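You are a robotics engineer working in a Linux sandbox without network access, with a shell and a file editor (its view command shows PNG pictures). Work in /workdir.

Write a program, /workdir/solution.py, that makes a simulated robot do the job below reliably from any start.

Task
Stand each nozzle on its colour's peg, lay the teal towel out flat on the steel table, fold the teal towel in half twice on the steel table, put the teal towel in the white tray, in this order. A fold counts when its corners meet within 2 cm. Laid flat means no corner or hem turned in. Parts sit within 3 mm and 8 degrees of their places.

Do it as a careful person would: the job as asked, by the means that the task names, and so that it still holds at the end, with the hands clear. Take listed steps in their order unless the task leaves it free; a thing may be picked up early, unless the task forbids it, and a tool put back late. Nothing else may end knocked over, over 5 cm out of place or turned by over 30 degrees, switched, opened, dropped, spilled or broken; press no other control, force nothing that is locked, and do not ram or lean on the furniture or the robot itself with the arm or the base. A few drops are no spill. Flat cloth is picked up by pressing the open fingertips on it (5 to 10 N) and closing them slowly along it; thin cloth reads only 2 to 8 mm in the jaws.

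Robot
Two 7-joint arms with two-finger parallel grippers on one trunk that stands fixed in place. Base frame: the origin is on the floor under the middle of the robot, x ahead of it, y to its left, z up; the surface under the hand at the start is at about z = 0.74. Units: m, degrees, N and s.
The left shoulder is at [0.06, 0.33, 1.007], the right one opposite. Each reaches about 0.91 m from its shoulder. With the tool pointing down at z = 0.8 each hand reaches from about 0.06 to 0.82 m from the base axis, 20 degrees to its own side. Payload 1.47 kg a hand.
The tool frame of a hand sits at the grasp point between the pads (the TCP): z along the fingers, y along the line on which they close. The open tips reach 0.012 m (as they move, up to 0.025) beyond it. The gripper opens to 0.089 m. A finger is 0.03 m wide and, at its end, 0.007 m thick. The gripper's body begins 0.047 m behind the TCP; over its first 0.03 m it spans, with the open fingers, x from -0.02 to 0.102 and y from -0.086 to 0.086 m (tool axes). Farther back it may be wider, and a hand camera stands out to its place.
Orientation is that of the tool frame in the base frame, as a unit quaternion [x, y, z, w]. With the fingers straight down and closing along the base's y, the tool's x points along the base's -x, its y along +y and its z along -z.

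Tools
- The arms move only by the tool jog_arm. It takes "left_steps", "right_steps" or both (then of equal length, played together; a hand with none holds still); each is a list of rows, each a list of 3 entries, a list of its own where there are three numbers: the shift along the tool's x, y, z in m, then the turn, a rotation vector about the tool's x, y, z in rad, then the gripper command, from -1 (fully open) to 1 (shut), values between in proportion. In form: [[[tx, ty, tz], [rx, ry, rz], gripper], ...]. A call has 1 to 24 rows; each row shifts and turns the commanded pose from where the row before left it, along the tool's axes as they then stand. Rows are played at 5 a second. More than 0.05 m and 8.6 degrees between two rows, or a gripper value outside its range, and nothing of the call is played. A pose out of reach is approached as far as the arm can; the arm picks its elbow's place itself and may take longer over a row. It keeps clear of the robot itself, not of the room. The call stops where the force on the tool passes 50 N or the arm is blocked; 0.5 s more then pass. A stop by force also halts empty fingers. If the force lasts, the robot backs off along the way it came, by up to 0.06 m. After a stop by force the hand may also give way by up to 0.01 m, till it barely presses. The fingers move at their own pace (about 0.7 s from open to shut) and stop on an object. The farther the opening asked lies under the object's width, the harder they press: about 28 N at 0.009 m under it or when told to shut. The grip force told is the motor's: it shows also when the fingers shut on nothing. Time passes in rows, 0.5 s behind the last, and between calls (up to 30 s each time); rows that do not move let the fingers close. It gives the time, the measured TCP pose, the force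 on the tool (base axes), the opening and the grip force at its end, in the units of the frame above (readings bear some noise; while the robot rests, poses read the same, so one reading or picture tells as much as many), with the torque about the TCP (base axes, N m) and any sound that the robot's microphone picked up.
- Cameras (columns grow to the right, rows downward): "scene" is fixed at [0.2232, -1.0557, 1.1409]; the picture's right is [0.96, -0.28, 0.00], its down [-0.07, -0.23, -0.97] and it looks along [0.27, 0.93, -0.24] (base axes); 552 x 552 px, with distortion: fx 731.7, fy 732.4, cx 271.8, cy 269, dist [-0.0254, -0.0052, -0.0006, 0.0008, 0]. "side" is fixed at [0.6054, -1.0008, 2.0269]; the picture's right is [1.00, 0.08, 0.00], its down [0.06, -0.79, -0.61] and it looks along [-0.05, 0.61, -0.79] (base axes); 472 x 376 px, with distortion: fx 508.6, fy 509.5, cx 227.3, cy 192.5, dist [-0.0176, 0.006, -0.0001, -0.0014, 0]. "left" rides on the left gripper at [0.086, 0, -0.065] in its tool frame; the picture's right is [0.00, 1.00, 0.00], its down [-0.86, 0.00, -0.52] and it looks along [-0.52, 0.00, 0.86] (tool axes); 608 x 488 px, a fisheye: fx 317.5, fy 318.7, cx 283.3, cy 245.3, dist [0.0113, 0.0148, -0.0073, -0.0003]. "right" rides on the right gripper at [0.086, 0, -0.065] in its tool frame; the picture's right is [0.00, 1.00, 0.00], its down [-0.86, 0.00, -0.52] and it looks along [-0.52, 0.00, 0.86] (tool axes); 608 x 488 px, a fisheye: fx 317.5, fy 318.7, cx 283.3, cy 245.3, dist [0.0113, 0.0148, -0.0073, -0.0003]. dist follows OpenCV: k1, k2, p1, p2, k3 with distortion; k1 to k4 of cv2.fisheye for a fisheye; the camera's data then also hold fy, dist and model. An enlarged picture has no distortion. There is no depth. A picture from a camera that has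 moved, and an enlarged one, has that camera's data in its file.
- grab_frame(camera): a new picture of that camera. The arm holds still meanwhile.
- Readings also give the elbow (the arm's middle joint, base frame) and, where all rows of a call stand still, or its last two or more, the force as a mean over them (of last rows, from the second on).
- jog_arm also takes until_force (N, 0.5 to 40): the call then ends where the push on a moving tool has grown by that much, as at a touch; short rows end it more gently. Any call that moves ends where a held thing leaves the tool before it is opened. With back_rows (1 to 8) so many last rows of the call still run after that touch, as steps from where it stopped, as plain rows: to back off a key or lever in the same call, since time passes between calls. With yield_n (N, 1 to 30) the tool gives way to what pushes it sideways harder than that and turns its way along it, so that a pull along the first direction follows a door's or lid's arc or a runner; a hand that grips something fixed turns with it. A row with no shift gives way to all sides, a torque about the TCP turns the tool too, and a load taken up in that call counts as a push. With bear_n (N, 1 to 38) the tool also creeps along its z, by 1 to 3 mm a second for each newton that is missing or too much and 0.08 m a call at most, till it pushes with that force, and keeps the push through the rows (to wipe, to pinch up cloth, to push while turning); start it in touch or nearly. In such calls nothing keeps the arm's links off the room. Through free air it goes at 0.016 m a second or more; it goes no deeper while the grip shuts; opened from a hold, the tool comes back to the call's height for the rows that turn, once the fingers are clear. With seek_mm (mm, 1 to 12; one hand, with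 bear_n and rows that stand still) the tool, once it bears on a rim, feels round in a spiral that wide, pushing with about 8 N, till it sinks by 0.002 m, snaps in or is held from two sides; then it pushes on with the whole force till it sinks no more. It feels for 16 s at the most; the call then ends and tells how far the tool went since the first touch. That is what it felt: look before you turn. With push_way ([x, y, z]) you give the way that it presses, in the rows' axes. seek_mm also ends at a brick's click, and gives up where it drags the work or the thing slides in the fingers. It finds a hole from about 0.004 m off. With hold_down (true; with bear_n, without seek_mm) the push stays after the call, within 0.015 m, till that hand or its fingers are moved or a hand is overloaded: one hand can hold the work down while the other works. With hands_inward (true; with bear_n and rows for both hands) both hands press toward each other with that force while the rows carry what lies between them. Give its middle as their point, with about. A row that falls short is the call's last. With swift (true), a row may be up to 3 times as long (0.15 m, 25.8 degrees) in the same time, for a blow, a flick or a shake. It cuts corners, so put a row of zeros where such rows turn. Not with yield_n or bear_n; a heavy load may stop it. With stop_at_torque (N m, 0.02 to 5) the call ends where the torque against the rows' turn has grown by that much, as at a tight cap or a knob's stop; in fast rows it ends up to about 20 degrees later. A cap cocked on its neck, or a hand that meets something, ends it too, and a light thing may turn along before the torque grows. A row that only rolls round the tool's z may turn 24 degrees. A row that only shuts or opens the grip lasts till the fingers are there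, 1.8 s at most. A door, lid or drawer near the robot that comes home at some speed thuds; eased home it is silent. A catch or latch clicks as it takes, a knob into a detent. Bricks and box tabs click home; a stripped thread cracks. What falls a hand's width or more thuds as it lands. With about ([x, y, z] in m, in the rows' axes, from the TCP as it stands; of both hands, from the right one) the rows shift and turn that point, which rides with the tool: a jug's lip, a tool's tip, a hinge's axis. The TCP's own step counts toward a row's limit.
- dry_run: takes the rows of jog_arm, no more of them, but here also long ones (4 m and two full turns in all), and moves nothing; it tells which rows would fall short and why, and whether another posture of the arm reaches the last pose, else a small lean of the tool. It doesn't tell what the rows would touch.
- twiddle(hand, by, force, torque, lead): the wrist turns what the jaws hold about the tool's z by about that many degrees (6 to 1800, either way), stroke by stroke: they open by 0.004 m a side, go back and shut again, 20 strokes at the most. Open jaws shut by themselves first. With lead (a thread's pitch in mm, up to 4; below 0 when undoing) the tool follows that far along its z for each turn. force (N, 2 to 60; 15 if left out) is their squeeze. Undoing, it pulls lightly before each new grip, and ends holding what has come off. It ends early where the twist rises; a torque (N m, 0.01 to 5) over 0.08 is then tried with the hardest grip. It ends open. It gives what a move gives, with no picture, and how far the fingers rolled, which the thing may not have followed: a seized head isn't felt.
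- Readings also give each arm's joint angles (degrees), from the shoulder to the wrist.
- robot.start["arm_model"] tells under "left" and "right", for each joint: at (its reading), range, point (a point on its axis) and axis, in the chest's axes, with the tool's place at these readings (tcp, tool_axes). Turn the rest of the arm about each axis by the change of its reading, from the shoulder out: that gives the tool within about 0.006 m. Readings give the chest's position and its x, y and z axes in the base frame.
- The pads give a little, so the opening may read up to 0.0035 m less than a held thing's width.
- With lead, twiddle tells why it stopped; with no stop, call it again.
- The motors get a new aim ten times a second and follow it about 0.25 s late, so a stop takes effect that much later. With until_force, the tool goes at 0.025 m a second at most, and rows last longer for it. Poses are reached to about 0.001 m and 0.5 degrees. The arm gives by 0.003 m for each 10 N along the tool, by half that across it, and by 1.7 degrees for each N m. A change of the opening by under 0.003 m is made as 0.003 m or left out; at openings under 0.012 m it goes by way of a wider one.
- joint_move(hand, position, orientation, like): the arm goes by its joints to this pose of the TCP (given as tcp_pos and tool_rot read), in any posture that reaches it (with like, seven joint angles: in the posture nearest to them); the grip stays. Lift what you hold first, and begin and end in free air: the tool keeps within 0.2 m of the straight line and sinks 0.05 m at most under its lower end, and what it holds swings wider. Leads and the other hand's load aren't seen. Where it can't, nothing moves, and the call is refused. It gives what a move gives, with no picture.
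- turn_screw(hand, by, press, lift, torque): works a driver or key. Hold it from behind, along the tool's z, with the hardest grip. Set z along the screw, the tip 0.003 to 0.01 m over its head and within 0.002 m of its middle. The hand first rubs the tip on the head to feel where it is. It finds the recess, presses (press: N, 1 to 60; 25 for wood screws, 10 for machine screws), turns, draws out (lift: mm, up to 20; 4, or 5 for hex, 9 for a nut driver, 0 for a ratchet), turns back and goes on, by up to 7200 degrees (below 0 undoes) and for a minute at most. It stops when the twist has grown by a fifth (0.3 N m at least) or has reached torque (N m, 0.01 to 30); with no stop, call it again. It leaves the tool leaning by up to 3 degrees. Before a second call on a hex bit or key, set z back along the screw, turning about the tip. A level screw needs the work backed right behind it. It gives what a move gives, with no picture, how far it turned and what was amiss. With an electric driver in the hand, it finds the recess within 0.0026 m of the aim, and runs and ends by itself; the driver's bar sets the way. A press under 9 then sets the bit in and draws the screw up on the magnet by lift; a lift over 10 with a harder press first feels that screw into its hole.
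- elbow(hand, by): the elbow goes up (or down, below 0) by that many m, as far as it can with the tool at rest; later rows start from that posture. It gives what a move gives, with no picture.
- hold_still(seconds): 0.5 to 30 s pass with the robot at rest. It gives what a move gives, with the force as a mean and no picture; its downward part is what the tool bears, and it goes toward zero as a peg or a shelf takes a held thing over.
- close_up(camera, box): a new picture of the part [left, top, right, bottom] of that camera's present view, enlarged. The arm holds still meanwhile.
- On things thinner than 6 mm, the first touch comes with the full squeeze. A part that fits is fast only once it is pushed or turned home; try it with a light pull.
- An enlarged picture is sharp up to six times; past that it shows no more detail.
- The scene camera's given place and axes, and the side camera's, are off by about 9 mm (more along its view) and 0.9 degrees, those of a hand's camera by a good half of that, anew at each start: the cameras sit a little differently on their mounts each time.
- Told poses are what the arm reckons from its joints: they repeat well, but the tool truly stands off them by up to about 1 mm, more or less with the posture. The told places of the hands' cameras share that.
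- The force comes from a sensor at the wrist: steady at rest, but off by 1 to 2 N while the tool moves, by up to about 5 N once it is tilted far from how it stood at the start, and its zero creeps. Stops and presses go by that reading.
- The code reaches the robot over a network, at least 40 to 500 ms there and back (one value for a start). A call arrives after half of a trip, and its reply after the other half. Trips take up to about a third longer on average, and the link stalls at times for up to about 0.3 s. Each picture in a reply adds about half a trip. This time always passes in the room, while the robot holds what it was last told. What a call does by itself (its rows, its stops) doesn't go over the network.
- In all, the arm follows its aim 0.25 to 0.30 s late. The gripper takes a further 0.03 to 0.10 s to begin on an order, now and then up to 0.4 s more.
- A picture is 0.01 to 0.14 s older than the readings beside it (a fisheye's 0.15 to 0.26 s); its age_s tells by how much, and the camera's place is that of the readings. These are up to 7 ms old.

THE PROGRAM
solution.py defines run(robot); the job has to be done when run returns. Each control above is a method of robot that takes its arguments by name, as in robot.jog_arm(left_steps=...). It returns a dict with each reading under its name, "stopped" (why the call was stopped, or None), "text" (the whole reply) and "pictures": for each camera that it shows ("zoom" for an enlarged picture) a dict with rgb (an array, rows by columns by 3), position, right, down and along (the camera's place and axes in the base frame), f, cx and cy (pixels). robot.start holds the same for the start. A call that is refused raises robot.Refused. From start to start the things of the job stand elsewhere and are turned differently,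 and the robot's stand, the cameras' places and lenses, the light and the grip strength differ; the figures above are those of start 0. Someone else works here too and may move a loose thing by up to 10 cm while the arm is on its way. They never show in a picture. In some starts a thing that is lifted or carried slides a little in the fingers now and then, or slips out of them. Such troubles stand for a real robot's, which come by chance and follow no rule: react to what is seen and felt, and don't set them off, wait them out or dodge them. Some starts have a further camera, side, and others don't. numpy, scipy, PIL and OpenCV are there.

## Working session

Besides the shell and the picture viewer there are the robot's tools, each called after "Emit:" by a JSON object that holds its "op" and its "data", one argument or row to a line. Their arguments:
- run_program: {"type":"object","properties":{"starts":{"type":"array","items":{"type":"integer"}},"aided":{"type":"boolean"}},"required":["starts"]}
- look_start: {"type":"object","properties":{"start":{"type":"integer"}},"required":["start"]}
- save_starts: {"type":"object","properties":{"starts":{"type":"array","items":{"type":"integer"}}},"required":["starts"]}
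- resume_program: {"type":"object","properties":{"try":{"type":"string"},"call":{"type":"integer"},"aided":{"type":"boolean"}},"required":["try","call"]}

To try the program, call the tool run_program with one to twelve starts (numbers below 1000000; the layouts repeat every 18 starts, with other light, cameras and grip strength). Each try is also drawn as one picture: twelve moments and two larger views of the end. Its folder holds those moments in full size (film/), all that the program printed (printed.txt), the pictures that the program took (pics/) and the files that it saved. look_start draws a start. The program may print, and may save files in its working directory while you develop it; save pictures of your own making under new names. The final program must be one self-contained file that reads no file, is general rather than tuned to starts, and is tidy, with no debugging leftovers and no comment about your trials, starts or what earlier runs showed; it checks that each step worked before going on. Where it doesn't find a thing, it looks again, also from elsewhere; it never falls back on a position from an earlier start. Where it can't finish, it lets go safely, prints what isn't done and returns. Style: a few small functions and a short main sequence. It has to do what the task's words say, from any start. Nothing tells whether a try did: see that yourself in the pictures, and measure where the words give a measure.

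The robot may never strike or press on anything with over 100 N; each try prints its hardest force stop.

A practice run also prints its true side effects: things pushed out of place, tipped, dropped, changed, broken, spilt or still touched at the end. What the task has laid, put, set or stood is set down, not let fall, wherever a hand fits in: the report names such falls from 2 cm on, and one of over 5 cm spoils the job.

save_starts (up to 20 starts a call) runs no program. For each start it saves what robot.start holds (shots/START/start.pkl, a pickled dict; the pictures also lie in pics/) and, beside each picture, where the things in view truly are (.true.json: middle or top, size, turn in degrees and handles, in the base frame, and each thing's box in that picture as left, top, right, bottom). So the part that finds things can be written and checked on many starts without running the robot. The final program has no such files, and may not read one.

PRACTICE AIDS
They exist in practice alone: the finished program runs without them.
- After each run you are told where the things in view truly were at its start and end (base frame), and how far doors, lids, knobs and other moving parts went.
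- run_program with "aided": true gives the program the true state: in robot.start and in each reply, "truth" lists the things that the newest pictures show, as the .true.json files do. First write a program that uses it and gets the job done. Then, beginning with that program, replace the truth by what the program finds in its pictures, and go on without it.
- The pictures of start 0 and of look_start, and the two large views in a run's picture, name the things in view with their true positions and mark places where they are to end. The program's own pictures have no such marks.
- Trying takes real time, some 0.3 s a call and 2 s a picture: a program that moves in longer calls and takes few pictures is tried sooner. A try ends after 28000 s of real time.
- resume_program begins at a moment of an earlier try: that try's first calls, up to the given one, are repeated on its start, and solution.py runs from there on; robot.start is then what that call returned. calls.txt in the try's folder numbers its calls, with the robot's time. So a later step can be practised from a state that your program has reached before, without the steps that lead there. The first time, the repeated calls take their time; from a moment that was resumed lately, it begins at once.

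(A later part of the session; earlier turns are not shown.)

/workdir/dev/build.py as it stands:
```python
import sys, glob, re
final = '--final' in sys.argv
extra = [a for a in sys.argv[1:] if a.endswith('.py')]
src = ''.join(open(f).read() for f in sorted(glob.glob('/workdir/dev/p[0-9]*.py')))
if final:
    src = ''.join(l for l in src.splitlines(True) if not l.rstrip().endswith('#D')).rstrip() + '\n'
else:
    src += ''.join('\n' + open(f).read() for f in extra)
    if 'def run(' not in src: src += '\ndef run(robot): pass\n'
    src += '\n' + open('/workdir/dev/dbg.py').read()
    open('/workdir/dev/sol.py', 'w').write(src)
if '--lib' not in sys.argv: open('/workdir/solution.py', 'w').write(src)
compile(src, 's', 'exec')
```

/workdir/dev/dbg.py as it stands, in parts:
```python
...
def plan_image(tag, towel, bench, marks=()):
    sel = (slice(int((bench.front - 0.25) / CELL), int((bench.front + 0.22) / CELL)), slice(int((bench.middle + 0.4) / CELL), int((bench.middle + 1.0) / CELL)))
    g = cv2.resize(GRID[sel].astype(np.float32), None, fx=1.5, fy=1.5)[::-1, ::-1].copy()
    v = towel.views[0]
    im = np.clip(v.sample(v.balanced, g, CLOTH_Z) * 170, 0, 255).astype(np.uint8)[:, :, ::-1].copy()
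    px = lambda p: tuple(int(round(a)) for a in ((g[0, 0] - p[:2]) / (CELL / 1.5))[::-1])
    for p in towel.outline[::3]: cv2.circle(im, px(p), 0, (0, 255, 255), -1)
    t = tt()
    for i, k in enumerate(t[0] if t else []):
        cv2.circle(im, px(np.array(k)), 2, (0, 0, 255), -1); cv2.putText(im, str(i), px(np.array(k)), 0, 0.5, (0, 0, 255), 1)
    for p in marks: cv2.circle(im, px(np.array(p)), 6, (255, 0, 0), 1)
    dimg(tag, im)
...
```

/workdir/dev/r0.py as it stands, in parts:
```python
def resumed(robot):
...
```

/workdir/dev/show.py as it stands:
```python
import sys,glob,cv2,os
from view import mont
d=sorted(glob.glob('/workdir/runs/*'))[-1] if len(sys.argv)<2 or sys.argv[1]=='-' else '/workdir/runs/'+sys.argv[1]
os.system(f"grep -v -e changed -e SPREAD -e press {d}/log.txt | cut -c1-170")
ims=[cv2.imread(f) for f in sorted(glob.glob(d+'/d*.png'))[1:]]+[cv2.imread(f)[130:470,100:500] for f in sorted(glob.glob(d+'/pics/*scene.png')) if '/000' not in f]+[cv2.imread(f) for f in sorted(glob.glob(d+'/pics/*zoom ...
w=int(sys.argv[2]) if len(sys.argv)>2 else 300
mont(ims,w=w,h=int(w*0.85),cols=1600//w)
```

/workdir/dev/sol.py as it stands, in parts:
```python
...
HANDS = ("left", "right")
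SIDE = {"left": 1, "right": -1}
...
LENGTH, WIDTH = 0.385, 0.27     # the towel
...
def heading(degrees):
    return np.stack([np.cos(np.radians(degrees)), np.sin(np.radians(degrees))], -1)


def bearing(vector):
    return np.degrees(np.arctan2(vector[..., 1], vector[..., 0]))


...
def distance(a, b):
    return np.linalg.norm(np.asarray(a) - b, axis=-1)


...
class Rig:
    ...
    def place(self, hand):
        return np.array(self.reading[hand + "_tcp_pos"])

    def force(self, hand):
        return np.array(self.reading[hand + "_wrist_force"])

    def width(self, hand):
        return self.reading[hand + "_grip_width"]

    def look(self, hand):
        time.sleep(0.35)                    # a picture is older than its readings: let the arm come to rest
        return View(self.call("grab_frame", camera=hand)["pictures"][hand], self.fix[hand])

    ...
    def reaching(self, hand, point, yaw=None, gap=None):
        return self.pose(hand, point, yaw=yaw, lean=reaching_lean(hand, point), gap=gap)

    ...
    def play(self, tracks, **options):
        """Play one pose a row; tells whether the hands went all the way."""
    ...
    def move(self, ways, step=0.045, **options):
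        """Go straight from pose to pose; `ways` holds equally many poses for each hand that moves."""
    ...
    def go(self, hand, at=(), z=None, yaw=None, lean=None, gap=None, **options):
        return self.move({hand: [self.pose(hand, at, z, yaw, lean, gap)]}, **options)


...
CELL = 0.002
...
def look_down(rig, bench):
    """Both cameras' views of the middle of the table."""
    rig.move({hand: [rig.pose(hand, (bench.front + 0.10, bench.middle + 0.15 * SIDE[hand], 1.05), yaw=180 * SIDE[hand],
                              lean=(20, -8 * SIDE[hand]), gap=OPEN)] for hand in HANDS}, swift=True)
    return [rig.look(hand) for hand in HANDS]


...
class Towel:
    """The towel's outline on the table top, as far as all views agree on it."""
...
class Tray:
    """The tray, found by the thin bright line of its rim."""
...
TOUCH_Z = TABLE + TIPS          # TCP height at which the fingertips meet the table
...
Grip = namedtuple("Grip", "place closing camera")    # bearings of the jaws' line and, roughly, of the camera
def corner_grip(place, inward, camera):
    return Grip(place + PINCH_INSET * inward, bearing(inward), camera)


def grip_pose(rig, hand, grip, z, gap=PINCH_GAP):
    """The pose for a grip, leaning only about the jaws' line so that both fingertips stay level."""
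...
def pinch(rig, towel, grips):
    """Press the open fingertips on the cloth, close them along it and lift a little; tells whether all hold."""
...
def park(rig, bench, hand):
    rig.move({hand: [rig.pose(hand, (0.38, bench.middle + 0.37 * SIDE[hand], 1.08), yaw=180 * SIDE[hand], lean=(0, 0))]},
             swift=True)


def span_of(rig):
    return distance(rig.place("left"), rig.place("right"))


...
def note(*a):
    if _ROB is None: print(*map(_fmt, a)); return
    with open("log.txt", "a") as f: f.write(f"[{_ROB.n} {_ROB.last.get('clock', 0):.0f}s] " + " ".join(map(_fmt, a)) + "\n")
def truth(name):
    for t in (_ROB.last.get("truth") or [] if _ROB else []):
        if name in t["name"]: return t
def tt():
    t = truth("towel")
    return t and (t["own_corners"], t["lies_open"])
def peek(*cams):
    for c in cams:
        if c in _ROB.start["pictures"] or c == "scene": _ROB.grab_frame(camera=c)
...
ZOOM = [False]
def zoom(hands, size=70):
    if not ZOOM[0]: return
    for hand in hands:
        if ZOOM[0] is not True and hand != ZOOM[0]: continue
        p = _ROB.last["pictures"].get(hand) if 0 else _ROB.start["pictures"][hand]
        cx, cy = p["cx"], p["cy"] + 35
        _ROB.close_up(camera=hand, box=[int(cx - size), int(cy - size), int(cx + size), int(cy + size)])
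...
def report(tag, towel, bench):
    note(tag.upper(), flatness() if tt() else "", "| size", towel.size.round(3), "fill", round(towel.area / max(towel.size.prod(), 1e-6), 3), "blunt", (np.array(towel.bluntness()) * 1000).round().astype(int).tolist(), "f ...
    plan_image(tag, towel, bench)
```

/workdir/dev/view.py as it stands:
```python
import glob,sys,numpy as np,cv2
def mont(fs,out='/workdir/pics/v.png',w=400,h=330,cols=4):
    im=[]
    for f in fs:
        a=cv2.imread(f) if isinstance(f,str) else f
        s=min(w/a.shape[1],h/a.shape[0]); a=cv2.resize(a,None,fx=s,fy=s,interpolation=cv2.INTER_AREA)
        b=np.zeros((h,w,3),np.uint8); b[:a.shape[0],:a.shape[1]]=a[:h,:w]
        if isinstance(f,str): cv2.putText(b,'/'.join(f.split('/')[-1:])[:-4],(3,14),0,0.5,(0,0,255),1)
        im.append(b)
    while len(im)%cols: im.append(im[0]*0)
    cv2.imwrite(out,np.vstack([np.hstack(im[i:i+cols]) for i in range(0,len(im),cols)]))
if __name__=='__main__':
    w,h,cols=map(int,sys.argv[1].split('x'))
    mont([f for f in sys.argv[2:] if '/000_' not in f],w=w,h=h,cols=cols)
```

```bash
cd /workdir; cat runs/013_start48/log.txt; tail -5 runs/013_start48/printed.txt; ls runs/013_start48 runs/013_start48/film; cat shots/0/pics/*scene*.true.json 2>/dev/null | head -c 3000; ls shots/0 shots/0/pics
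```

```text
[3 380s] SPREAD sides 268 273 | 389 386 | 472 473 z[7, 1, 1, 1] open 0.99 | size [0.394,0.276] fill 0.986 blunt [6,7,10,7] flaws [15,33,15,6]
[5 385s]   changed left 0.0281
[6 385s]   changed right 0.025
[10 393s]   press [[[0.542,0.116,0.761,269.838,0.0,0.162,0.04],6.4],[[0.542,-0.234,0.761,-270.081,0.243,-0.243,0.04],8.1]]
[12 397s]   lifted [0.0023,0.0023]
[13 401s]   tuck inf 0.4559 [11.9,42.0,13.2,68.7,-9.5,70.3,114.9] [29.0,42.0,-15.0,68.0,11.0,70.0,105.0]
[17 412s]   tuck inf 0.4589 [128.9,22.0,-94.2,153.7,-18.5,-0.4,148.6] [129.0,27.0,-85.0,153.0,28.0,0.0,112.0]
[21 418s] FOLD1 sides 9 6 | 387 387 | 390 384 z[1, 1, 5, 1] open 0.51 | size [0.398,0.139] fill 0.98 blunt [6,3,11,5] flaws [14,37,16,7]
[27 432s] TEST [0.5544,0.0468] 0.04 0.001 z 0.7655 0.768 F 1.7 5.5 w 0.0023
[36 450s] TEST [0.5239,-0.033] 0.04 0.0045 z 0.762 0.7666 F 8.5 9.9 w 0.0023
[45 464s] TEST [0.5534,-0.1132] 0.07 0.0045 z 0.7565 0.7678 F 7.8 9.1 w 0.0059
[54 482s] TEST [0.5529,-0.1932] 0.04 0.009 z 0.758 0.7673 F 16. 17.6 w 0.002
[59 489s]   MISS right [0.6144,0.0464,0.8,-180.3581,0.0,0.0,0.04] [0.6137,0.0359,0.7989]
[63 501s] TEST [0.6144,0.0464] 0.04 0.0045 z 0.7629 0.7675 F 7.1 7.8 w 0.0031
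[72 520s] TEST [0.5839,-0.0334] 0.05 0.0045 z 0.761 0.767 F 7. 9.8 w 0.0023
[81 537s] TEST [0.533,-0.1731] 0.05 0.0045 z 0.7614 0.7674 F 7.9 9.9 w 0.0043
[88 544s] FOLD1 sides 25 19 | 346 376 | 358 363 z[1, 3, 9, 7] open 0.48 | size [0.375,0.14] fill 0.945 blunt [10,9,15,15] flaws [14,14,15,6]
runs/013_start48:
calls.txt
d003_spread.png
d021_fold1.png
d088_fold1.png
film
film.png
log.txt
pics
printed.txt
solution.py
trace.txt
truths.txt

runs/013_start48/film:
00_378s.png
01_401s.png
02_401s.png
03_423s.png
04_449s.png
05_449s.png
06_474s.png
07_474s.png
08_499s.png
09_528s.png
10_528s.png
11_545s.png
{"time_s": 0.0, "things": [{"name": "red flow nozzle", "centre": [0.508, 0.223, 0.762], "size": [0.028, 0.028, 0.044], "yaw": -17.0, "tilt": 0, "foot_top_z": [0.74, 0.784], "box": [211, 285, 224, 312]}, {"name": "yellow flow nozzle", "centre": [0.687, 0.114, 0.762], "size": [0.028, 0.028, 0.044], "yaw": -131.0, "tilt": 0, "foot_top_z": [0.74, 0.784], "box": [322, 292, 338, 320]}, {"name": "green flow nozzle", "centre": [0.502, 0.321, 0.762], "size": [0.028, 0.028, 0.044], "yaw": 97.0, "tilt": 0, "foot_top_z": [0.74, 0.784], "box": [197, 273, 212, 297]}, {"name": "blue flow nozzle", "centre": [0.498, 0.133, 0.762], "size": [0.028, 0.028, 0.044], "yaw": 19.0, "tilt": 0, "foot_top_z": [0.74, 0.784], "box": [217, 298, 233, 327]}, {"name": "teal towel", "centre": [0.648, -0.072, 0.758], "corners": [[0.765, -0.106, 0.741], [0.765, 0.013, 0.741], [0.55, -0.03, 0.762], [0.521, -0.165, 0.741]], "top_z": 0.799, "own_corners": [[0.592, -0.059, 0.741], [0.521, -0.165, 0.741], [0.639, -0.17, 0.764], [0.765, 0.013, 0.741]], "lies_open": 0.34, "box": [276, 313, 431, 387]}, {"name": "steel table", "top": [0.735, -0.05, 0.74], "size": [1.044, 0.574], "yaw": -90.0}, {"name": "white tray", "top":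 [0.615, -0.365, 0.744], "size": [0.232, 0.262], "yaw": -90.0}, {"name": "white tray", "centre": [0.615, -0.365, 0.752], "size": [0.24, 0.27, 0.024], "yaw": -90.0, "tilt": 0, "foot_top_z": [0.74, 0.764], "box": [280, 373, 513, 433]}]}shots/0:
pics
start.pkl

shots/0/pics:
000_left.json
000_left.png
000_left.true.json
000_right.json
000_right.png
000_right.true.json
000_scene.json
000_scene.png
000_scene.true.json
000_side.json
000_side.png
000_side.true.json
```

View /workdir/start0/pics/000_side.png

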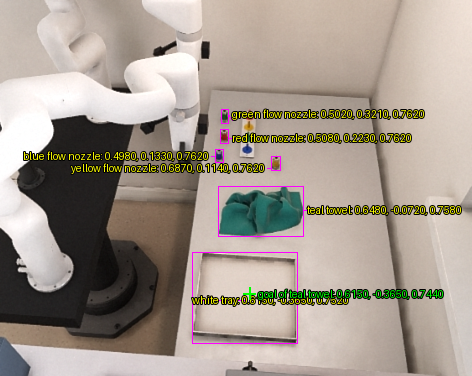

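```bash
cd /workdir/dev; cat > e11.py <<'EOF'
import os
def ridge_track(rig, hand, ridge_at, way, stations, yaw):
    return [rig.pose(hand, ridge_at + x * way, TOUCH_Z + h, yaw, -tilt * way) for x, h, tilt in stations]

def fold1(rig, bench, towel):
    grips = {hand: Grip(towel.centre + side * (towel.size[0] / 2 - 0.022) * towel.along, bearing(towel.across), 90 * side) for hand, side in SIDE.items()}
    if not pinch(rig, towel, grips): return
    hang = 0.115
    half = span_of(rig) / 2
    at = {hand: np.array([max(0.53, bench.front + 0.06) + 0.185, bench.middle - 0.01 + side * half]) for hand, side in SIDE.items()}
    way = np.array([-1., 0])
    rig.move({hand: [rig.pose(hand, z=TOUCH_Z + hang + 0.02), rig.reaching(hand, (*at[hand], TOUCH_Z + hang + 0.02), yaw=270 * SIDE[hand])] for hand in HANDS}, step=0.03)
    rig.move({hand: ridge_track(rig, hand, at[hand], way, [(0.01, hang + 0.005, 12), (0.09, hang - 0.03, 15), (0.17, 0.03, 18), (0.185, 0.014, 20)], 270 * SIDE[hand]) for hand in HANDS}, step=0.02)
    rig.move({hand: [rig.pose(hand, gap=0.015)] for hand in HANDS})
    rig.move({hand: [rig.pose(hand, rig.aim[hand][:2] + 0.025 * way, z=TOUCH_Z + 0.04), rig.pose(hand, rig.aim[hand][:2] + 0.03 * way, z=TOUCH_Z + 0.09)] for hand in HANDS}, step=0.025)

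def gather(rig, place, closing, gap, sweep=0.0, tilt=0.0, rows=4):
    h = "right"
    pose = grip_pose(rig, h, Grip(place, closing, 0), TOUCH_Z + 0.03, gap)
    pose[4:6] += tilt * heading(closing)
    pose[:2] -= 0.02 * np.radians(tilt) * heading(closing)
    rig.move({h: [np.r_[pose[:2], TOUCH_Z + 0.08, pose[3:]], pose]}, swift=True)
    rig.go(h, z=TOUCH_Z - 0.02, until_force=4)
    z = rig.aim[h][2]
    at = rig.aim[h][:2].copy()
    rig.play({h: [rig.pose(h)] * 2 + [rig.pose(h, at + k * sweep * heading(closing), gap=(1 - k) * gap) for k in np.linspace(0, 1, rows + 1)[1:]]}, bear_n=8)
    f2 = rig.force(h)[2]; z2 = rig.place(h)[2]
    rig.go(h, z=z2 + 0.025, step=0.0125)
    note("GATHER", place, gap, "z", z, z2, "F", f2, "w", rig.width(h))
    zoom([h], 110)

def run(robot):
    variant = 0
    for variant in range(10):
        try:
            os.mkdir(f"/tmp/variant_{variant}"); break
        except OSError:
            pass
    note("variant", variant, os.getcwd(), _time.time())
    rig, bench = resumed(robot)
    towel = Towel(look_down(rig, bench)); report("spread", towel, bench)
    fold1(rig, bench, towel)
    towel = Towel(look_down(rig, bench)); report("fold1", towel, bench)
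    park(rig, bench, "left")
    ZOOM[0] = "right"
    h = "right"
    gap = (0.07, 0.06, 0.07)[variant % 3]
    gather(rig, towel.centre, bearing(towel.along), gap)
    hang = LENGTH / 2 - gap / 2 + 0.005
    at = np.array([towel.centre[0], bench.middle + 0.15]); way = np.array([0, -1.])
    rig.move({h: [rig.pose(h, z=TOUCH_Z + hang + 0.01), rig.reaching(h, (*at, TOUCH_Z + hang + 0.01), yaw=-180)]}, step=0.03)
    peek("scene")
    rig.move({h: ridge_track(rig, h, at, way, [(0.10, hang - 0.03, 10), (0.22, 0.04, 30), (0.26, 0.014, 40)], -180)}, step=0.02)
    peek("scene")
    rig.go(h, gap=0.02)
    rig.move({h: [rig.pose(h, rig.aim[h][:2] + 0.035 * way, z=TOUCH_Z + 0.04), rig.pose(h, rig.aim[h][:2] + 0.04 * way, z=TOUCH_Z + 0.09)]}, step=0.025)
    views = look_down(rig, bench)
    towel = Towel(views); report("fold2", towel, bench)
    tray = Tray(views[1]); note("tray", tray.centre, tray.turn, truth("tray"))
    peek("scene")
    park(rig, bench, "left")
    crease = towel.centre - towel.size[0] / 2 * towel.along
    c = bearing(towel.along)
    if variant % 3 == 0:
        gather(rig, crease + 0.018 * towel.along, c, 0.05, sweep=0.025, tilt=6)
    elif variant % 3 == 1:
        gather(rig, crease + 0.028 * towel.along, c, 0.07, sweep=0.035, tilt=4)
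    else:
        gather(rig, crease + 0.035 * towel.along, c, 0.085)
    hang = 0.165
    way = -heading(tray.turn)
    at = tray.centre - 0.15 * way
    rig.move({h: [rig.reaching(h, (*towel.centre, TOUCH_Z + hang + 0.03))]}, step=0.025)
    peek("scene")
    rig.move({h: [rig.reaching(h, (*at, TOUCH_Z + hang + 0.04), yaw=tray.turn - 270)]}, step=0.03)
    peek("scene")
    rig.move({h: ridge_track(rig, h, at, way, [(0.03, hang + 0.02, 12), (0.10, hang - 0.03, 15), (0.21, 0.045, 20), (0.235, 0.02, 25)], tray.turn - 270)}, step=0.02)
    peek("scene")
    rig.go(h, gap=0.022)
    rig.move({h: [rig.pose(h, rig.aim[h][:2] + 0.02 * way, z=TOUCH_Z + 0.05), rig.pose(h, rig.aim[h][:2] + 0.03 * way, z=TOUCH_Z + 0.09)]}, step=0.025)
    rig.go("right", (bench.front + 0.11, bench.middle - 0.27, 1.04), yaw=-180, lean=(20, 0), swift=True)
    towel = Towel([rig.look(h)]); report("end", towel, bench)
    peek("scene")
    note("END", tt(), _time.time())
EOF
python3 build.py r0.py e11.py && rm -rf /tmp/variant_*
```

```text
(no output)
```

Emit:
{"op": "resume_program", "data": {
  "try": "011_start48",
  "call": 221,
  "aided": true
}}

```text
start 48: the program ran to its end; ended at 481 s after 53 calls; force stops 0; side effects: none; picture: runs/014_start48/film.png
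truly, at the start (base frame, m): red flow nozzle middle [0.455, 0.234, 0.762], turned 134.0 degrees; yellow flow nozzle middle [0.642, 0.106, 0.762], turned -38.0 degrees; green flow nozzle middle [0.424, 0.175, 0.762], turned 94.0 degrees; blue flow nozzle middle [0.455, 0.443, 0.762], turned 1.0 degrees; teal towel middle [0.579, -0.08, 0.759], its own corners [[0.523, -0.075, 0.741], [0.494, -0.21, 0.741], [0.586, -0.177, 0.758], [0.718, 0.019, 0.741]], 37% lying open; steel table top [0.685, -0.05, 0.74], turned -90.0 degrees; white tray top [0.565, -0.365, 0.744], turned -90.0 degrees
truly, at the end (base frame, m): red flow nozzle middle [0.539, 0.336, 0.772], turned 135.0 degrees; yellow flow nozzle middle [0.539, 0.282, 0.772], turned -38.0 degrees; green flow nozzle middle [0.54, 0.228, 0.772], turned 95.0 degrees; blue flow nozzle middle [0.54, 0.174, 0.772], turned 1.0 degrees; teal towel middle [0.555, -0.411, 0.752], its own corners [[0.66, -0.47, 0.745], [0.601, -0.483, 0.755], [0.647, -0.472, 0.747], [0.667, -0.435, 0.755]], 27% lying open; steel table top [0.685, -0.05, 0.74], turned -90.0 degrees; white tray top [0.564, -0.405, 0.744], turned -90.0 degrees; white tray middle [0.564, -0.405, 0.752], turned -90.0 degrees; bench multimeter range knob middle [0.579, -0.638, 0.949], turned to 0.0 degrees (shut 0.0, open 180.0); cordless soldering iron middle [0.352, -0.68, 0.909], turned -6.0 degrees
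truly, parts that move: bench multimeter range knob turns from 0 (shut) to 180 (open) degrees: 0 at the start, 0 to 0 on the way, 0 at the end
```

Emit:
{"op": "resume_program", "data": {
  "try": "011_start48",
  "call": 221,
  "aided": true
}}

```text
start 48: the program ran to its end; ended at 469 s after 53 calls; force stops 0; side effects: none; picture: runs/015_start48/film.png
truly, at the start (base frame, m): red flow nozzle middle [0.455, 0.234, 0.762], turned 134.0 degrees; yellow flow nozzle middle [0.642, 0.106, 0.762], turned -38.0 degrees; green flow nozzle middle [0.424, 0.175, 0.762], turned 94.0 degrees; blue flow nozzle middle [0.455, 0.443, 0.762], turned 1.0 degrees; teal towel middle [0.579, -0.08, 0.759], its own corners [[0.523, -0.075, 0.741], [0.494, -0.21, 0.741], [0.586, -0.177, 0.758], [0.718, 0.019, 0.741]], 37% lying open; steel table top [0.685, -0.05, 0.74], turned -90.0 degrees; white tray top [0.565, -0.365, 0.744], turned -90.0 degrees
truly, at the end (base frame, m): red flow nozzle middle [0.539, 0.336, 0.772], turned 135.0 degrees; yellow flow nozzle middle [0.539, 0.282, 0.772], turned -38.0 degrees; green flow nozzle middle [0.54, 0.228, 0.772], turned 95.0 degrees; blue flow nozzle middle [0.54, 0.174, 0.772], turned 1.0 degrees; teal towel middle [0.557, -0.405, 0.75], its own corners [[0.671, -0.415, 0.746], [0.636, -0.423, 0.745], [0.62, -0.494, 0.745], [0.673, -0.422, 0.747]], 29% lying open; steel table top [0.685, -0.05, 0.74], turned -90.0 degrees; white tray top [0.564, -0.405, 0.744], turned -90.0 degrees; white tray middle [0.564, -0.405, 0.752], turned -90.0 degrees; bench multimeter range knob middle [0.579, -0.638, 0.949], turned to 0.0 degrees (shut 0.0, open 180.0); cordless soldering iron middle [0.352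, -0.68, 0.909], turned -6.0 degrees
truly, parts that move: bench multimeter range knob turns from 0 (shut) to 180 (open) degrees: 0 at the start, 0 to 0 on the way, 0 at the end
```

```bash
cd /workdir/runs; ls | tail -3; for d in 014* 015*; do cut -c1-200 $d/log.txt; done; ls -d /tmp/variant_*
```

```text
013_start48
014_start48
015_start48
[0 378s] variant 0 /workdir/runs/014_start48 1798322699.6475
[3 380s] SPREAD sides 268 273 | 389 386 | 472 473 z[7, 1, 1, 1] open 0.99 | size [0.394,0.276] fill 0.986 blunt [6,7,10,7] flaws [15,33,15,6]
[5 385s]   changed left 0.0271
[6 385s]   changed right 0.026
[10 393s]   press [[[0.543,0.116,0.761,270.0,0.162,0.324,0.04],6.7],[[0.543,-0.234,0.761,-270.0,0.162,-0.162,0.04],6.7]]
[12 406s]   lifted [0.0023,0.0027]
[19 418s] FOLD1 sides 6 6 | 390 388 | 391 387 z[1, 1, 6, 1] open 0.51 | size [0.398,0.138] fill 0.983 blunt [4,4,10,2] flaws [14,36,11,10]
[19 418s]   tuck 0.5061 0.4559 [28.2,-11.9,1.7,123.5,-3.8,46.9,31.9] [-0.0,-13.0,28.0,123.0,5.0,47.0,25.0]
[25 437s] GATHER [0.589,-0.073] 0.07 z 0.7608 0.7665 F 8.6 w 0.0035
[35 451s] FOLD2 sides 25 31 | 30 30 | 22 44 z[1, 8, 16, 26] open 0.26 | size [0.191,0.141] fill 0.947 blunt [7,3,1,13] flaws [21,15,6,8]
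[35 451s] tray [0.562,-0.406] 0. {name:white tray top:[0.564,-0.405,0.744] size:[0.232,0.262] yaw:-90.}
[41 464s] GATHER [0.5858,-0.1722] 0.05 z 0.7659 0.7673 F 7.3 w 0.0031
[52 480s] END sides 61 43 | 48 37 | 13 82 z[5, 15, 7, 15] open 0.27 | size [0.222,0.159] fill 0.835 blunt [21,13,27,22] flaws [22,40,17,4,8]
[53 480s] END [[[0.66,-0.47,0.745],[0.601,-0.483,0.755],[0.647,-0.472,0.747],[0.667,-0.435,0.755]],0.27] 1798323183.1374
[0 378s] variant 1 /workdir/runs/015_start48 1798323262.0734
[3 380s] SPREAD sides 268 273 | 389 386 | 472 473 z[7, 1, 1, 1] open 0.99 | size [0.394,0.276] fill 0.987 blunt [6,7,7,7] flaws [8,30,9,8]
[5 384s]   changed left 0.0281
[6 384s]   changed right 0.026
[10 392s]   press [[[0.542,0.116,0.761,269.676,-0.162,0.0,0.04],6.8],[[0.542,-0.234,0.761,-270.081,0.162,-0.0,0.04],8.7]]
[12 396s]   lifted [0.0023,0.0023]
[19 409s] FOLD1 sides 11 7 | 390 389 | 393 386 z[1, 1, 6, 1] open 0.51 | size [0.398,0.136] fill 0.993 blunt [6,2,13,0] flaws [13,40,13,7]
[19 409s]   tuck 0.5055 0.4559 [27.9,-11.8,1.9,123.2,-3.7,47.3,31.8] [-0.0,-13.0,28.0,123.0,5.0,47.0,25.0]
[25 425s] GATHER [0.59,-0.073] 0.06 z 0.7631 0.7675 F 8.4 w 0.0074
[35 439s] FOLD2 sides 8 54 | 82 24 | 74 32 z[1, 1, 3, 1] open 0.27 | size [0.194,0.166] fill 0.865 blunt [5,30,4,31] flaws [22,8,21,19,27]
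[35 439s] tray [0.562,-0.406] 0. {name:white tray top:[0.564,-0.405,0.744] size:[0.232,0.262] yaw:-90.}
[41 452s] GATHER [0.574,-0.1421] 0.07 z 0.7611 0.7676 F 10.8 w 0.0097
[52 468s] END sides 36 89 | 73 7 | 94 37 z[6, 5, 5, 7] open 0.29 | size [0.217,0.19] fill 0.752 blunt [59,18,52,17] flaws [7,23,13,13,28]
[53 468s] END [[[0.671,-0.415,0.746],[0.636,-0.423,0.745],[0.62,-0.494,0.745],[0.673,-0.422,0.747]],0.29] 1798323675.8554
/tmp/variant_0
/tmp/variant_1
```

```bash
cd /workdir/dev; python3 show.py 014_start48 400 >/dev/null; cp ../pics/v.png ../pics/v1.png; python3 show.py 015_start48 400 > /dev/null
```

```text
(no output)
```

View /workdir/pics/v1.png

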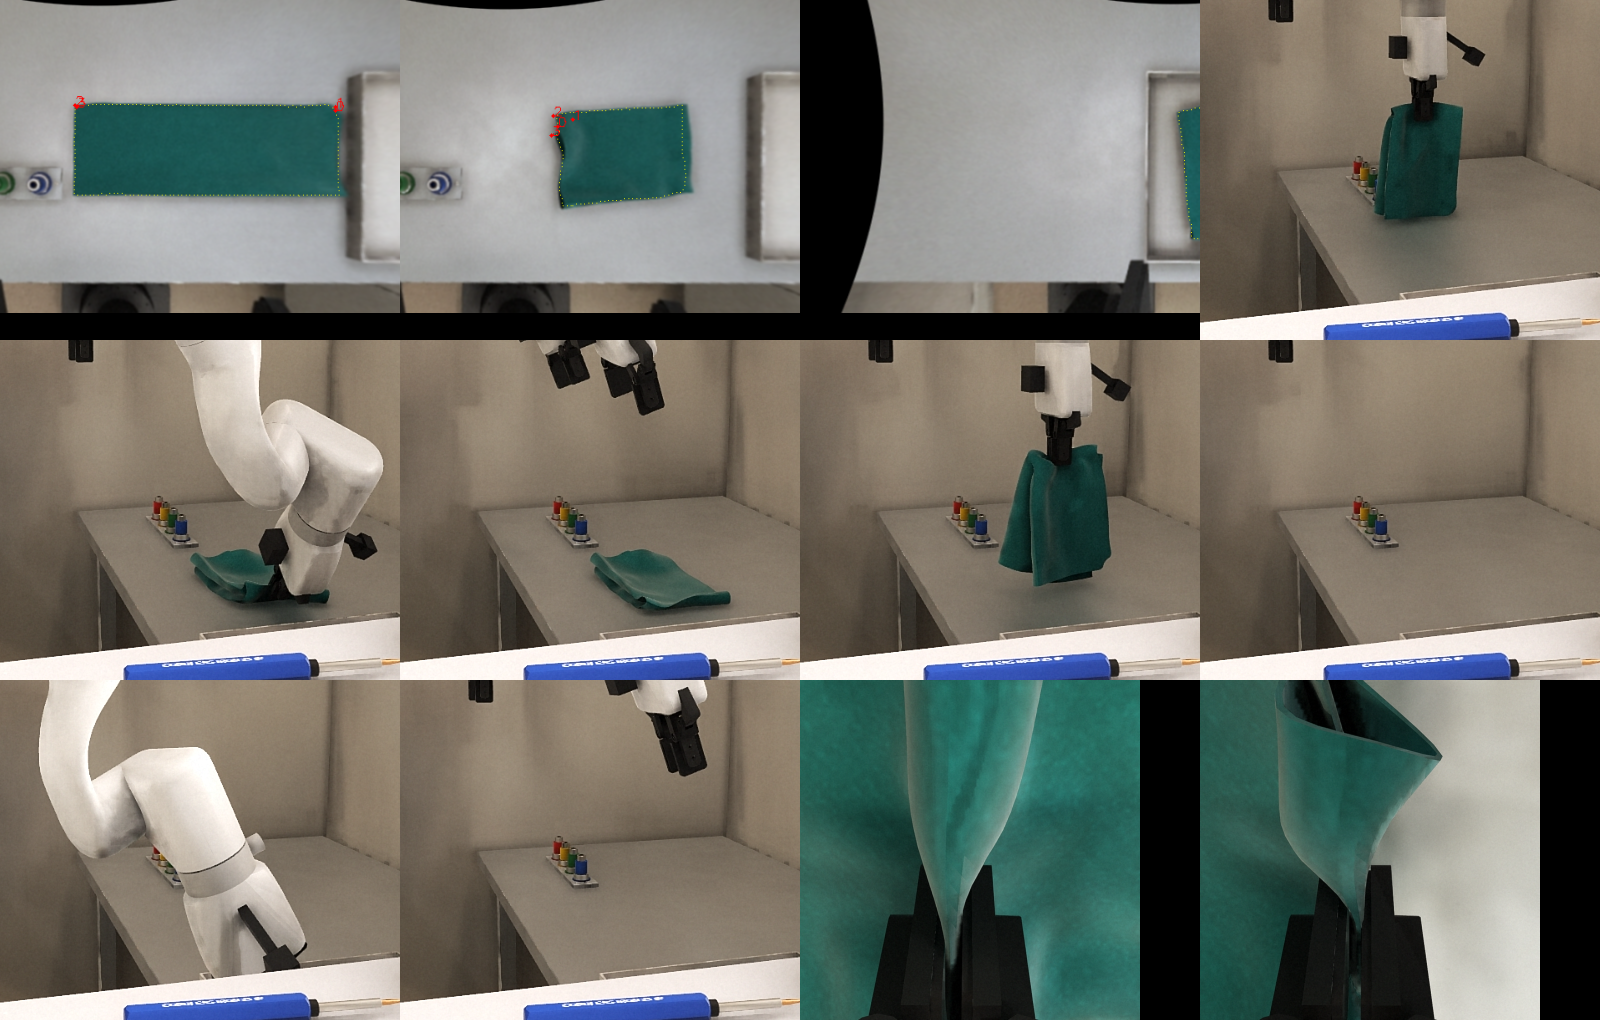

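View /workdir/pics/v.png

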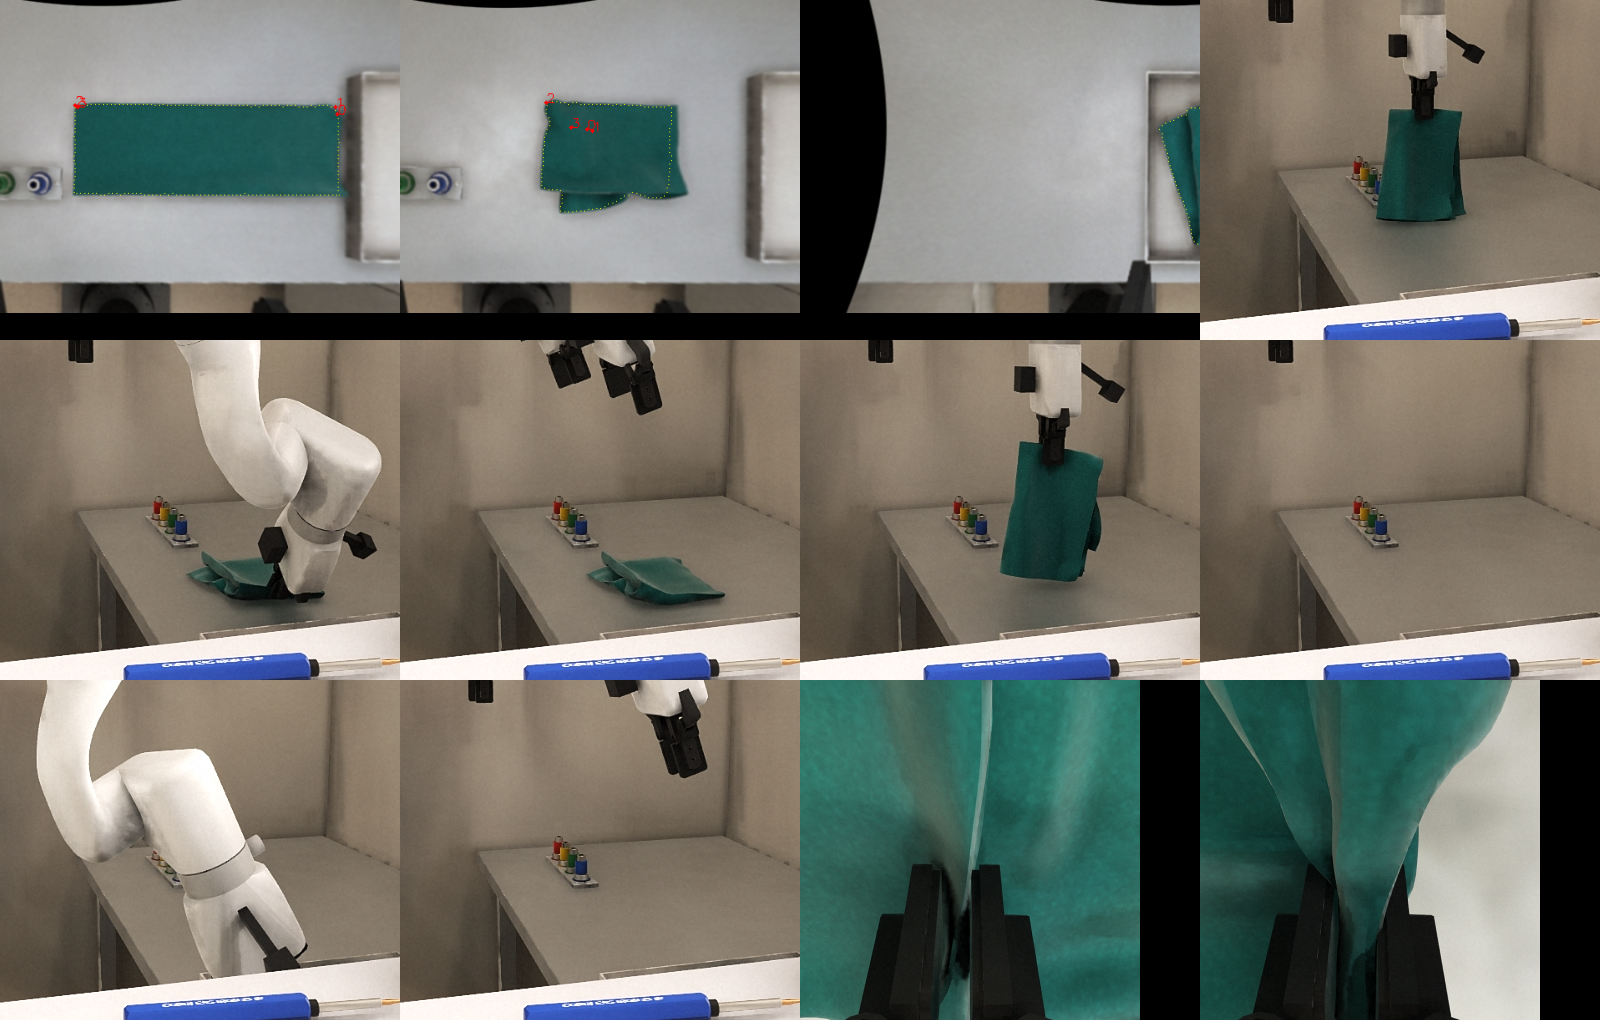

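```bash
cd /workdir/dev; python3 - <<'EOF'
s=open('e11.py').read()
i=s.index('    gap = (0.07, 0.06')
s=s[:i]+'''    c = bearing(towel.along)
    if variant % 2 == 0:
        right, left = (towel.centre + way * (towel.size[0] / 2 - 0.003) * towel.along + 0.015 * towel.across for way in (-1, 1))
        pinch(rig, towel, {h: corner_grip(right, towel.along, 0)})
        start, place = rig.aim[h].copy(), left - 0.03 * towel.along
        track = []
        for cos, sin in heading(np.linspace(0, 180, 22)[2:]):
            share = (1 - cos) / 2
            track.append(rig.pose(h, start[:2] + share * (place - start[:2]), TOUCH_Z + 0.014 + 0.36 * distance(start[:2], place) * sin, lean=-20 * share * towel.along))
        rig.move({h: track[:10]}); peek("scene")
        rig.move({h: track[10:]}); peek("scene")
        rig.go(h, gap=0.03)
        zoom([h], 110)
        rig.go(h, rig.aim[h][:2] + 0.03 * towel.along, z=TOUCH_Z + 0.08, step=0.02)
    else:
        pinch(rig, towel, {h: Grip(towel.centre + 0.02 * towel.across, c, 0)})
        hang = 0.16
        at = np.array([towel.centre[0] + 0.02, bench.middle + 0.16]); way = np.array([0, -1.])
        rig.move({h: [rig.pose(h, z=TOUCH_Z + hang + 0.02), rig.reaching(h, (*at, TOUCH_Z + hang + 0.02), yaw=-180)]}, step=0.03)
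        peek("scene")
        rig.move({h: ridge_track(rig, h, at, way, [(0.09, hang - 0.01, 5), (0.18, hang - 0.05, 15), (0.26, 0.04, 30), (0.29, 0.014, 35)], -180)}, step=0.02)
        peek("scene")
        rig.go(h, gap=0.018)
        rig.move({h: [rig.pose(h, rig.aim[h][:2] + 0.02 * way, z=TOUCH_Z + 0.04), rig.pose(h, rig.aim[h][:2] + 0.02 * way, z=TOUCH_Z + 0.09)]}, step=0.025)
    views = look_down(rig, bench)
    towel = Towel(views); report("fold2", towel, bench); note(tt())
    tray = Tray(views[1])
    peek("scene")
    park(rig, bench, "left")
    crease = towel.centre - towel.size[0] / 2 * towel.along
    c = bearing(towel.along)
    gather(rig, crease + 0.012 * towel.along, c, 0.04, sweep=0.02, tilt=6)
    way = -heading(tray.turn + 90)
    rig.move({h: ridge_track(rig, h, tray.centre, way, [(-0.15, 0.055, 5), (-0.05, 0.06, 10)], tray.turn - 180)}, step=0.02)
    peek("scene")
    rig.move({h: ridge_track(rig, h, tray.centre, way, [(0.05, 0.045, 15), (0.082, 0.018, 15)], tray.turn - 180)}, step=0.015)
    rig.go(h, gap=0.018)
    rig.go(h, z=TOUCH_Z + 0.09, step=0.025)
    rig.go("right", (bench.front + 0.11, bench.middle - 0.27, 1.04), yaw=-180, lean=(20, 0), swift=True)
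    towel = Towel([rig.look(h)]); report("end", towel, bench)
    note("END", tt(), _time.time())
'''
open('e11.py','w').write(s)
s=open('dbg.py').read()
s=s.replace('''slice(int((bench.middle + 0.4) / CELL), int((bench.middle + 1.0) / CELL)))''','''slice(int((bench.middle + 0.4 - 0.25 * (tag == "end")) / CELL), int((bench.middle + 1.0 - 0.25 * (tag == "end")) / CELL)))''')
open('dbg.py','w').write(s)
EOF
python3 build.py r0.py e11.py && rm -rf /tmp/variant_*
```

```text
(no output)
```

Emit:
{"op": "resume_program", "data": {
  "try": "011_start48",
  "call": 221,
  "aided": true
}}

```text
start 48: the program ran to its end; ended at 465 s after 56 calls; force stops 1, the hardest at 56 N; side effects: dr tray was pushed out of place; picture: runs/016_start48/film.png
truly, at the start (base frame, m): red flow nozzle middle [0.455, 0.234, 0.762], turned 134.0 degrees; yellow flow nozzle middle [0.642, 0.106, 0.762], turned -38.0 degrees; green flow nozzle middle [0.424, 0.175, 0.762], turned 94.0 degrees; blue flow nozzle middle [0.455, 0.443, 0.762], turned 1.0 degrees; teal towel middle [0.579, -0.08, 0.759], its own corners [[0.523, -0.075, 0.741], [0.494, -0.21, 0.741], [0.586, -0.177, 0.758], [0.718, 0.019, 0.741]], 37% lying open; steel table top [0.685, -0.05, 0.74], turned -90.0 degrees; white tray top [0.565, -0.365, 0.744], turned -90.0 degrees
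truly, at the end (base frame, m): red flow nozzle middle [0.539, 0.336, 0.772], turned 135.0 degrees; yellow flow nozzle middle [0.539, 0.282, 0.772], turned -38.0 degrees; green flow nozzle middle [0.54, 0.228, 0.772], turned 95.0 degrees; blue flow nozzle middle [0.54, 0.174, 0.772], turned 1.0 degrees; teal towel middle [0.592, -0.051, 0.743], its own corners [[0.646, -0.243, 0.741], [0.655, -0.24, 0.741], [0.656, 0.143, 0.745], [0.654, 0.139, 0.741]], 50% lying open; steel table top [0.685, -0.05, 0.74], turned -90.0 degrees; white tray top [0.546, -0.496, 0.744], turned -90.0 degrees; bench multimeter range knob middle [0.579, -0.638, 0.949], turned to 0.0 degrees (shut 0.0, open 180.0); white tray middle [0.546, -0.496, 0.752], turned -90.0 degrees; cordless soldering iron middle [0.352, -0.68, 0.909], turned -6.0 degrees
truly, parts that move: bench multimeter range knob turns from 0 (shut) to 180 (open) degrees: 0 at the start, 0 to 0 on the way, 0 at the end
```

Emit:
{"op": "resume_program", "data": {
  "try": "011_start48",
  "call": 221,
  "aided": true
}}

```text
start 48: the program ran to its end; ended at 465 s after 52 calls; force stops 0; side effects: none; picture: runs/017_start48/film.png
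truly, at the start (base frame, m): red flow nozzle middle [0.455, 0.234, 0.762], turned 134.0 degrees; yellow flow nozzle middle [0.642, 0.106, 0.762], turned -38.0 degrees; green flow nozzle middle [0.424, 0.175, 0.762], turned 94.0 degrees; blue flow nozzle middle [0.455, 0.443, 0.762], turned 1.0 degrees; teal towel middle [0.579, -0.08, 0.759], its own corners [[0.523, -0.075, 0.741], [0.494, -0.21, 0.741], [0.586, -0.177, 0.758], [0.718, 0.019, 0.741]], 37% lying open; steel table top [0.685, -0.05, 0.74], turned -90.0 degrees; white tray top [0.565, -0.365, 0.744], turned -90.0 degrees
truly, at the end (base frame, m): red flow nozzle middle [0.539, 0.336, 0.772], turned 135.0 degrees; yellow flow nozzle middle [0.539, 0.282, 0.772], turned -38.0 degrees; green flow nozzle middle [0.54, 0.228, 0.772], turned 95.0 degrees; blue flow nozzle middle [0.54, 0.174, 0.772], turned 1.0 degrees; teal towel middle [0.558, -0.404, 0.748], its own corners [[0.613, -0.308, 0.753], [0.616, -0.309, 0.753], [0.62, -0.316, 0.754], [0.603, -0.301, 0.754]], 26% lying open; steel table top [0.685, -0.05, 0.74], turned -90.0 degrees; white tray top [0.564, -0.405, 0.744], turned -90.0 degrees; white tray middle [0.564, -0.405, 0.752], turned -90.0 degrees; bench multimeter range knob middle [0.579, -0.638, 0.949], turned to 0.0 degrees (shut 0.0, open 180.0); cordless soldering iron middle [0.352, -0.68, 0.909], turned -6.0 degrees
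truly, parts that move: bench multimeter range knob turns from 0 (shut) to 180 (open) degrees: 0 at the start, 0 to 0 on the way, 0 at the end
```

```bash
cd /workdir/dev; python3 show.py 016_start48 400; cp ../pics/v.png ../pics/v1.png; python3 show.py 017_start48 400
```

```text
[0 378s] variant 0 /workdir/runs/016_start48 1798323971.6382
[12 397s]   lifted [0.0023,0.0023]
[19 410s] FOLD1 sides 11 7 | 390 389 | 393 386 z[1, 1, 6, 1] open 0.51 | size [0.398,0.137] fill 0.988 blunt [6,2,10,2] flaws [13,34,14,7]
[19 410s]   tuck 0.507 0.4559 [28.6,-11.8,1.3,123.1,-3.6,47.4,32.2] [0.0,-13.0,27.0,123.0,5.0,47.0,26.0]
[28 425s]   lifted [0.]
[35 434s]   MISS right [0.6052,0.0929,0.779,-180.2292,-0.1143,-19.9997,0.035] [0.6041,0.0594,0.8527]
[39 436s]   MISS right [0.6043,0.0894,0.845,-180.3479,-0.0541,-17.8319,0.03] [0.6035,0.0603,0.8518]
[42 440s] FOLD2 sides 10 6 | 385 384 | 387 382 z[1, 1, 6, 1] open 0.5 | size [0.392,0.138] fill 0.986 blunt [4,2,9,2] flaws [13,32,9,9]
[42 440s] [[[0.644,-0.263,0.741],[0.654,-0.261,0.741],[0.656,0.124,0.746],[0.654,0.121,0.741]],0.5]
[48 453s] GATHER [0.589,-0.254] 0.04 z 0.7705 0.7692 F 5.8 w 0.0027
[56 464s] END sides 9 6 | 383 382 | 386 379 z[1, 1, 5, 1] open 0.5 | size [0.37,0.138] fill 0.984 blunt [4,0,10,8] flaws [20,24,12,17]
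[56 464s] END [[[0.646,-0.243,0.741],[0.655,-0.24,0.741],[0.656,0.143,0.745],[0.654,0.139,0.741]],0.5] 1798324224.0705
[0 378s] variant 1 /workdir/runs/017_start48 1798324292.6108
[12 399s]   lifted [0.0023,0.0023]
[19 410s] FOLD1 sides 10 5 | 390 389 | 392 387 z[1, 1, 4, 1] open 0.51 | size [0.398,0.136] fill 0.995 blunt [6,2,11,0] flaws [10,32,17,10]
[19 410s]   tuck 0.5079 0.4559 [29.0,-11.8,0.9,123.3,-3.9,47.1,31.9] [1.0,-13.0,27.0,123.0,5.0,47.0,26.0]
[28 427s]   lifted [0.0035]
[38 441s] FOLD2 sides 14 17 | 12 11 | 7 25 z[5, 5, 6, 3] open 0.26 | size [0.199,0.137] fill 0.939 blunt [10,11,2,6] flaws [10,8,19,10]
[38 441s] [[[0.704,-0.023,0.745],[0.706,-0.037,0.745],[0.71,-0.026,0.746],[0.7,-0.013,0.743]],0.26]
[44 453s] GATHER [0.5893,-0.1751] 0.04 z 0.7666 0.7673 F 7.3 w 0.0039
[52 464s] END sides 3 23 | 8 12 | 11 15 z[13, 13, 14, 14] open 0.26 | size [0.207,0.143] fill 0.957 blunt [11,8,6,9] flaws [8,9,44,10]
[52 464s] END [[[0.613,-0.308,0.753],[0.616,-0.309,0.753],[0.62,-0.316,0.754],[0.603,-0.301,0.754]],0.26] 1798324639.2862
```

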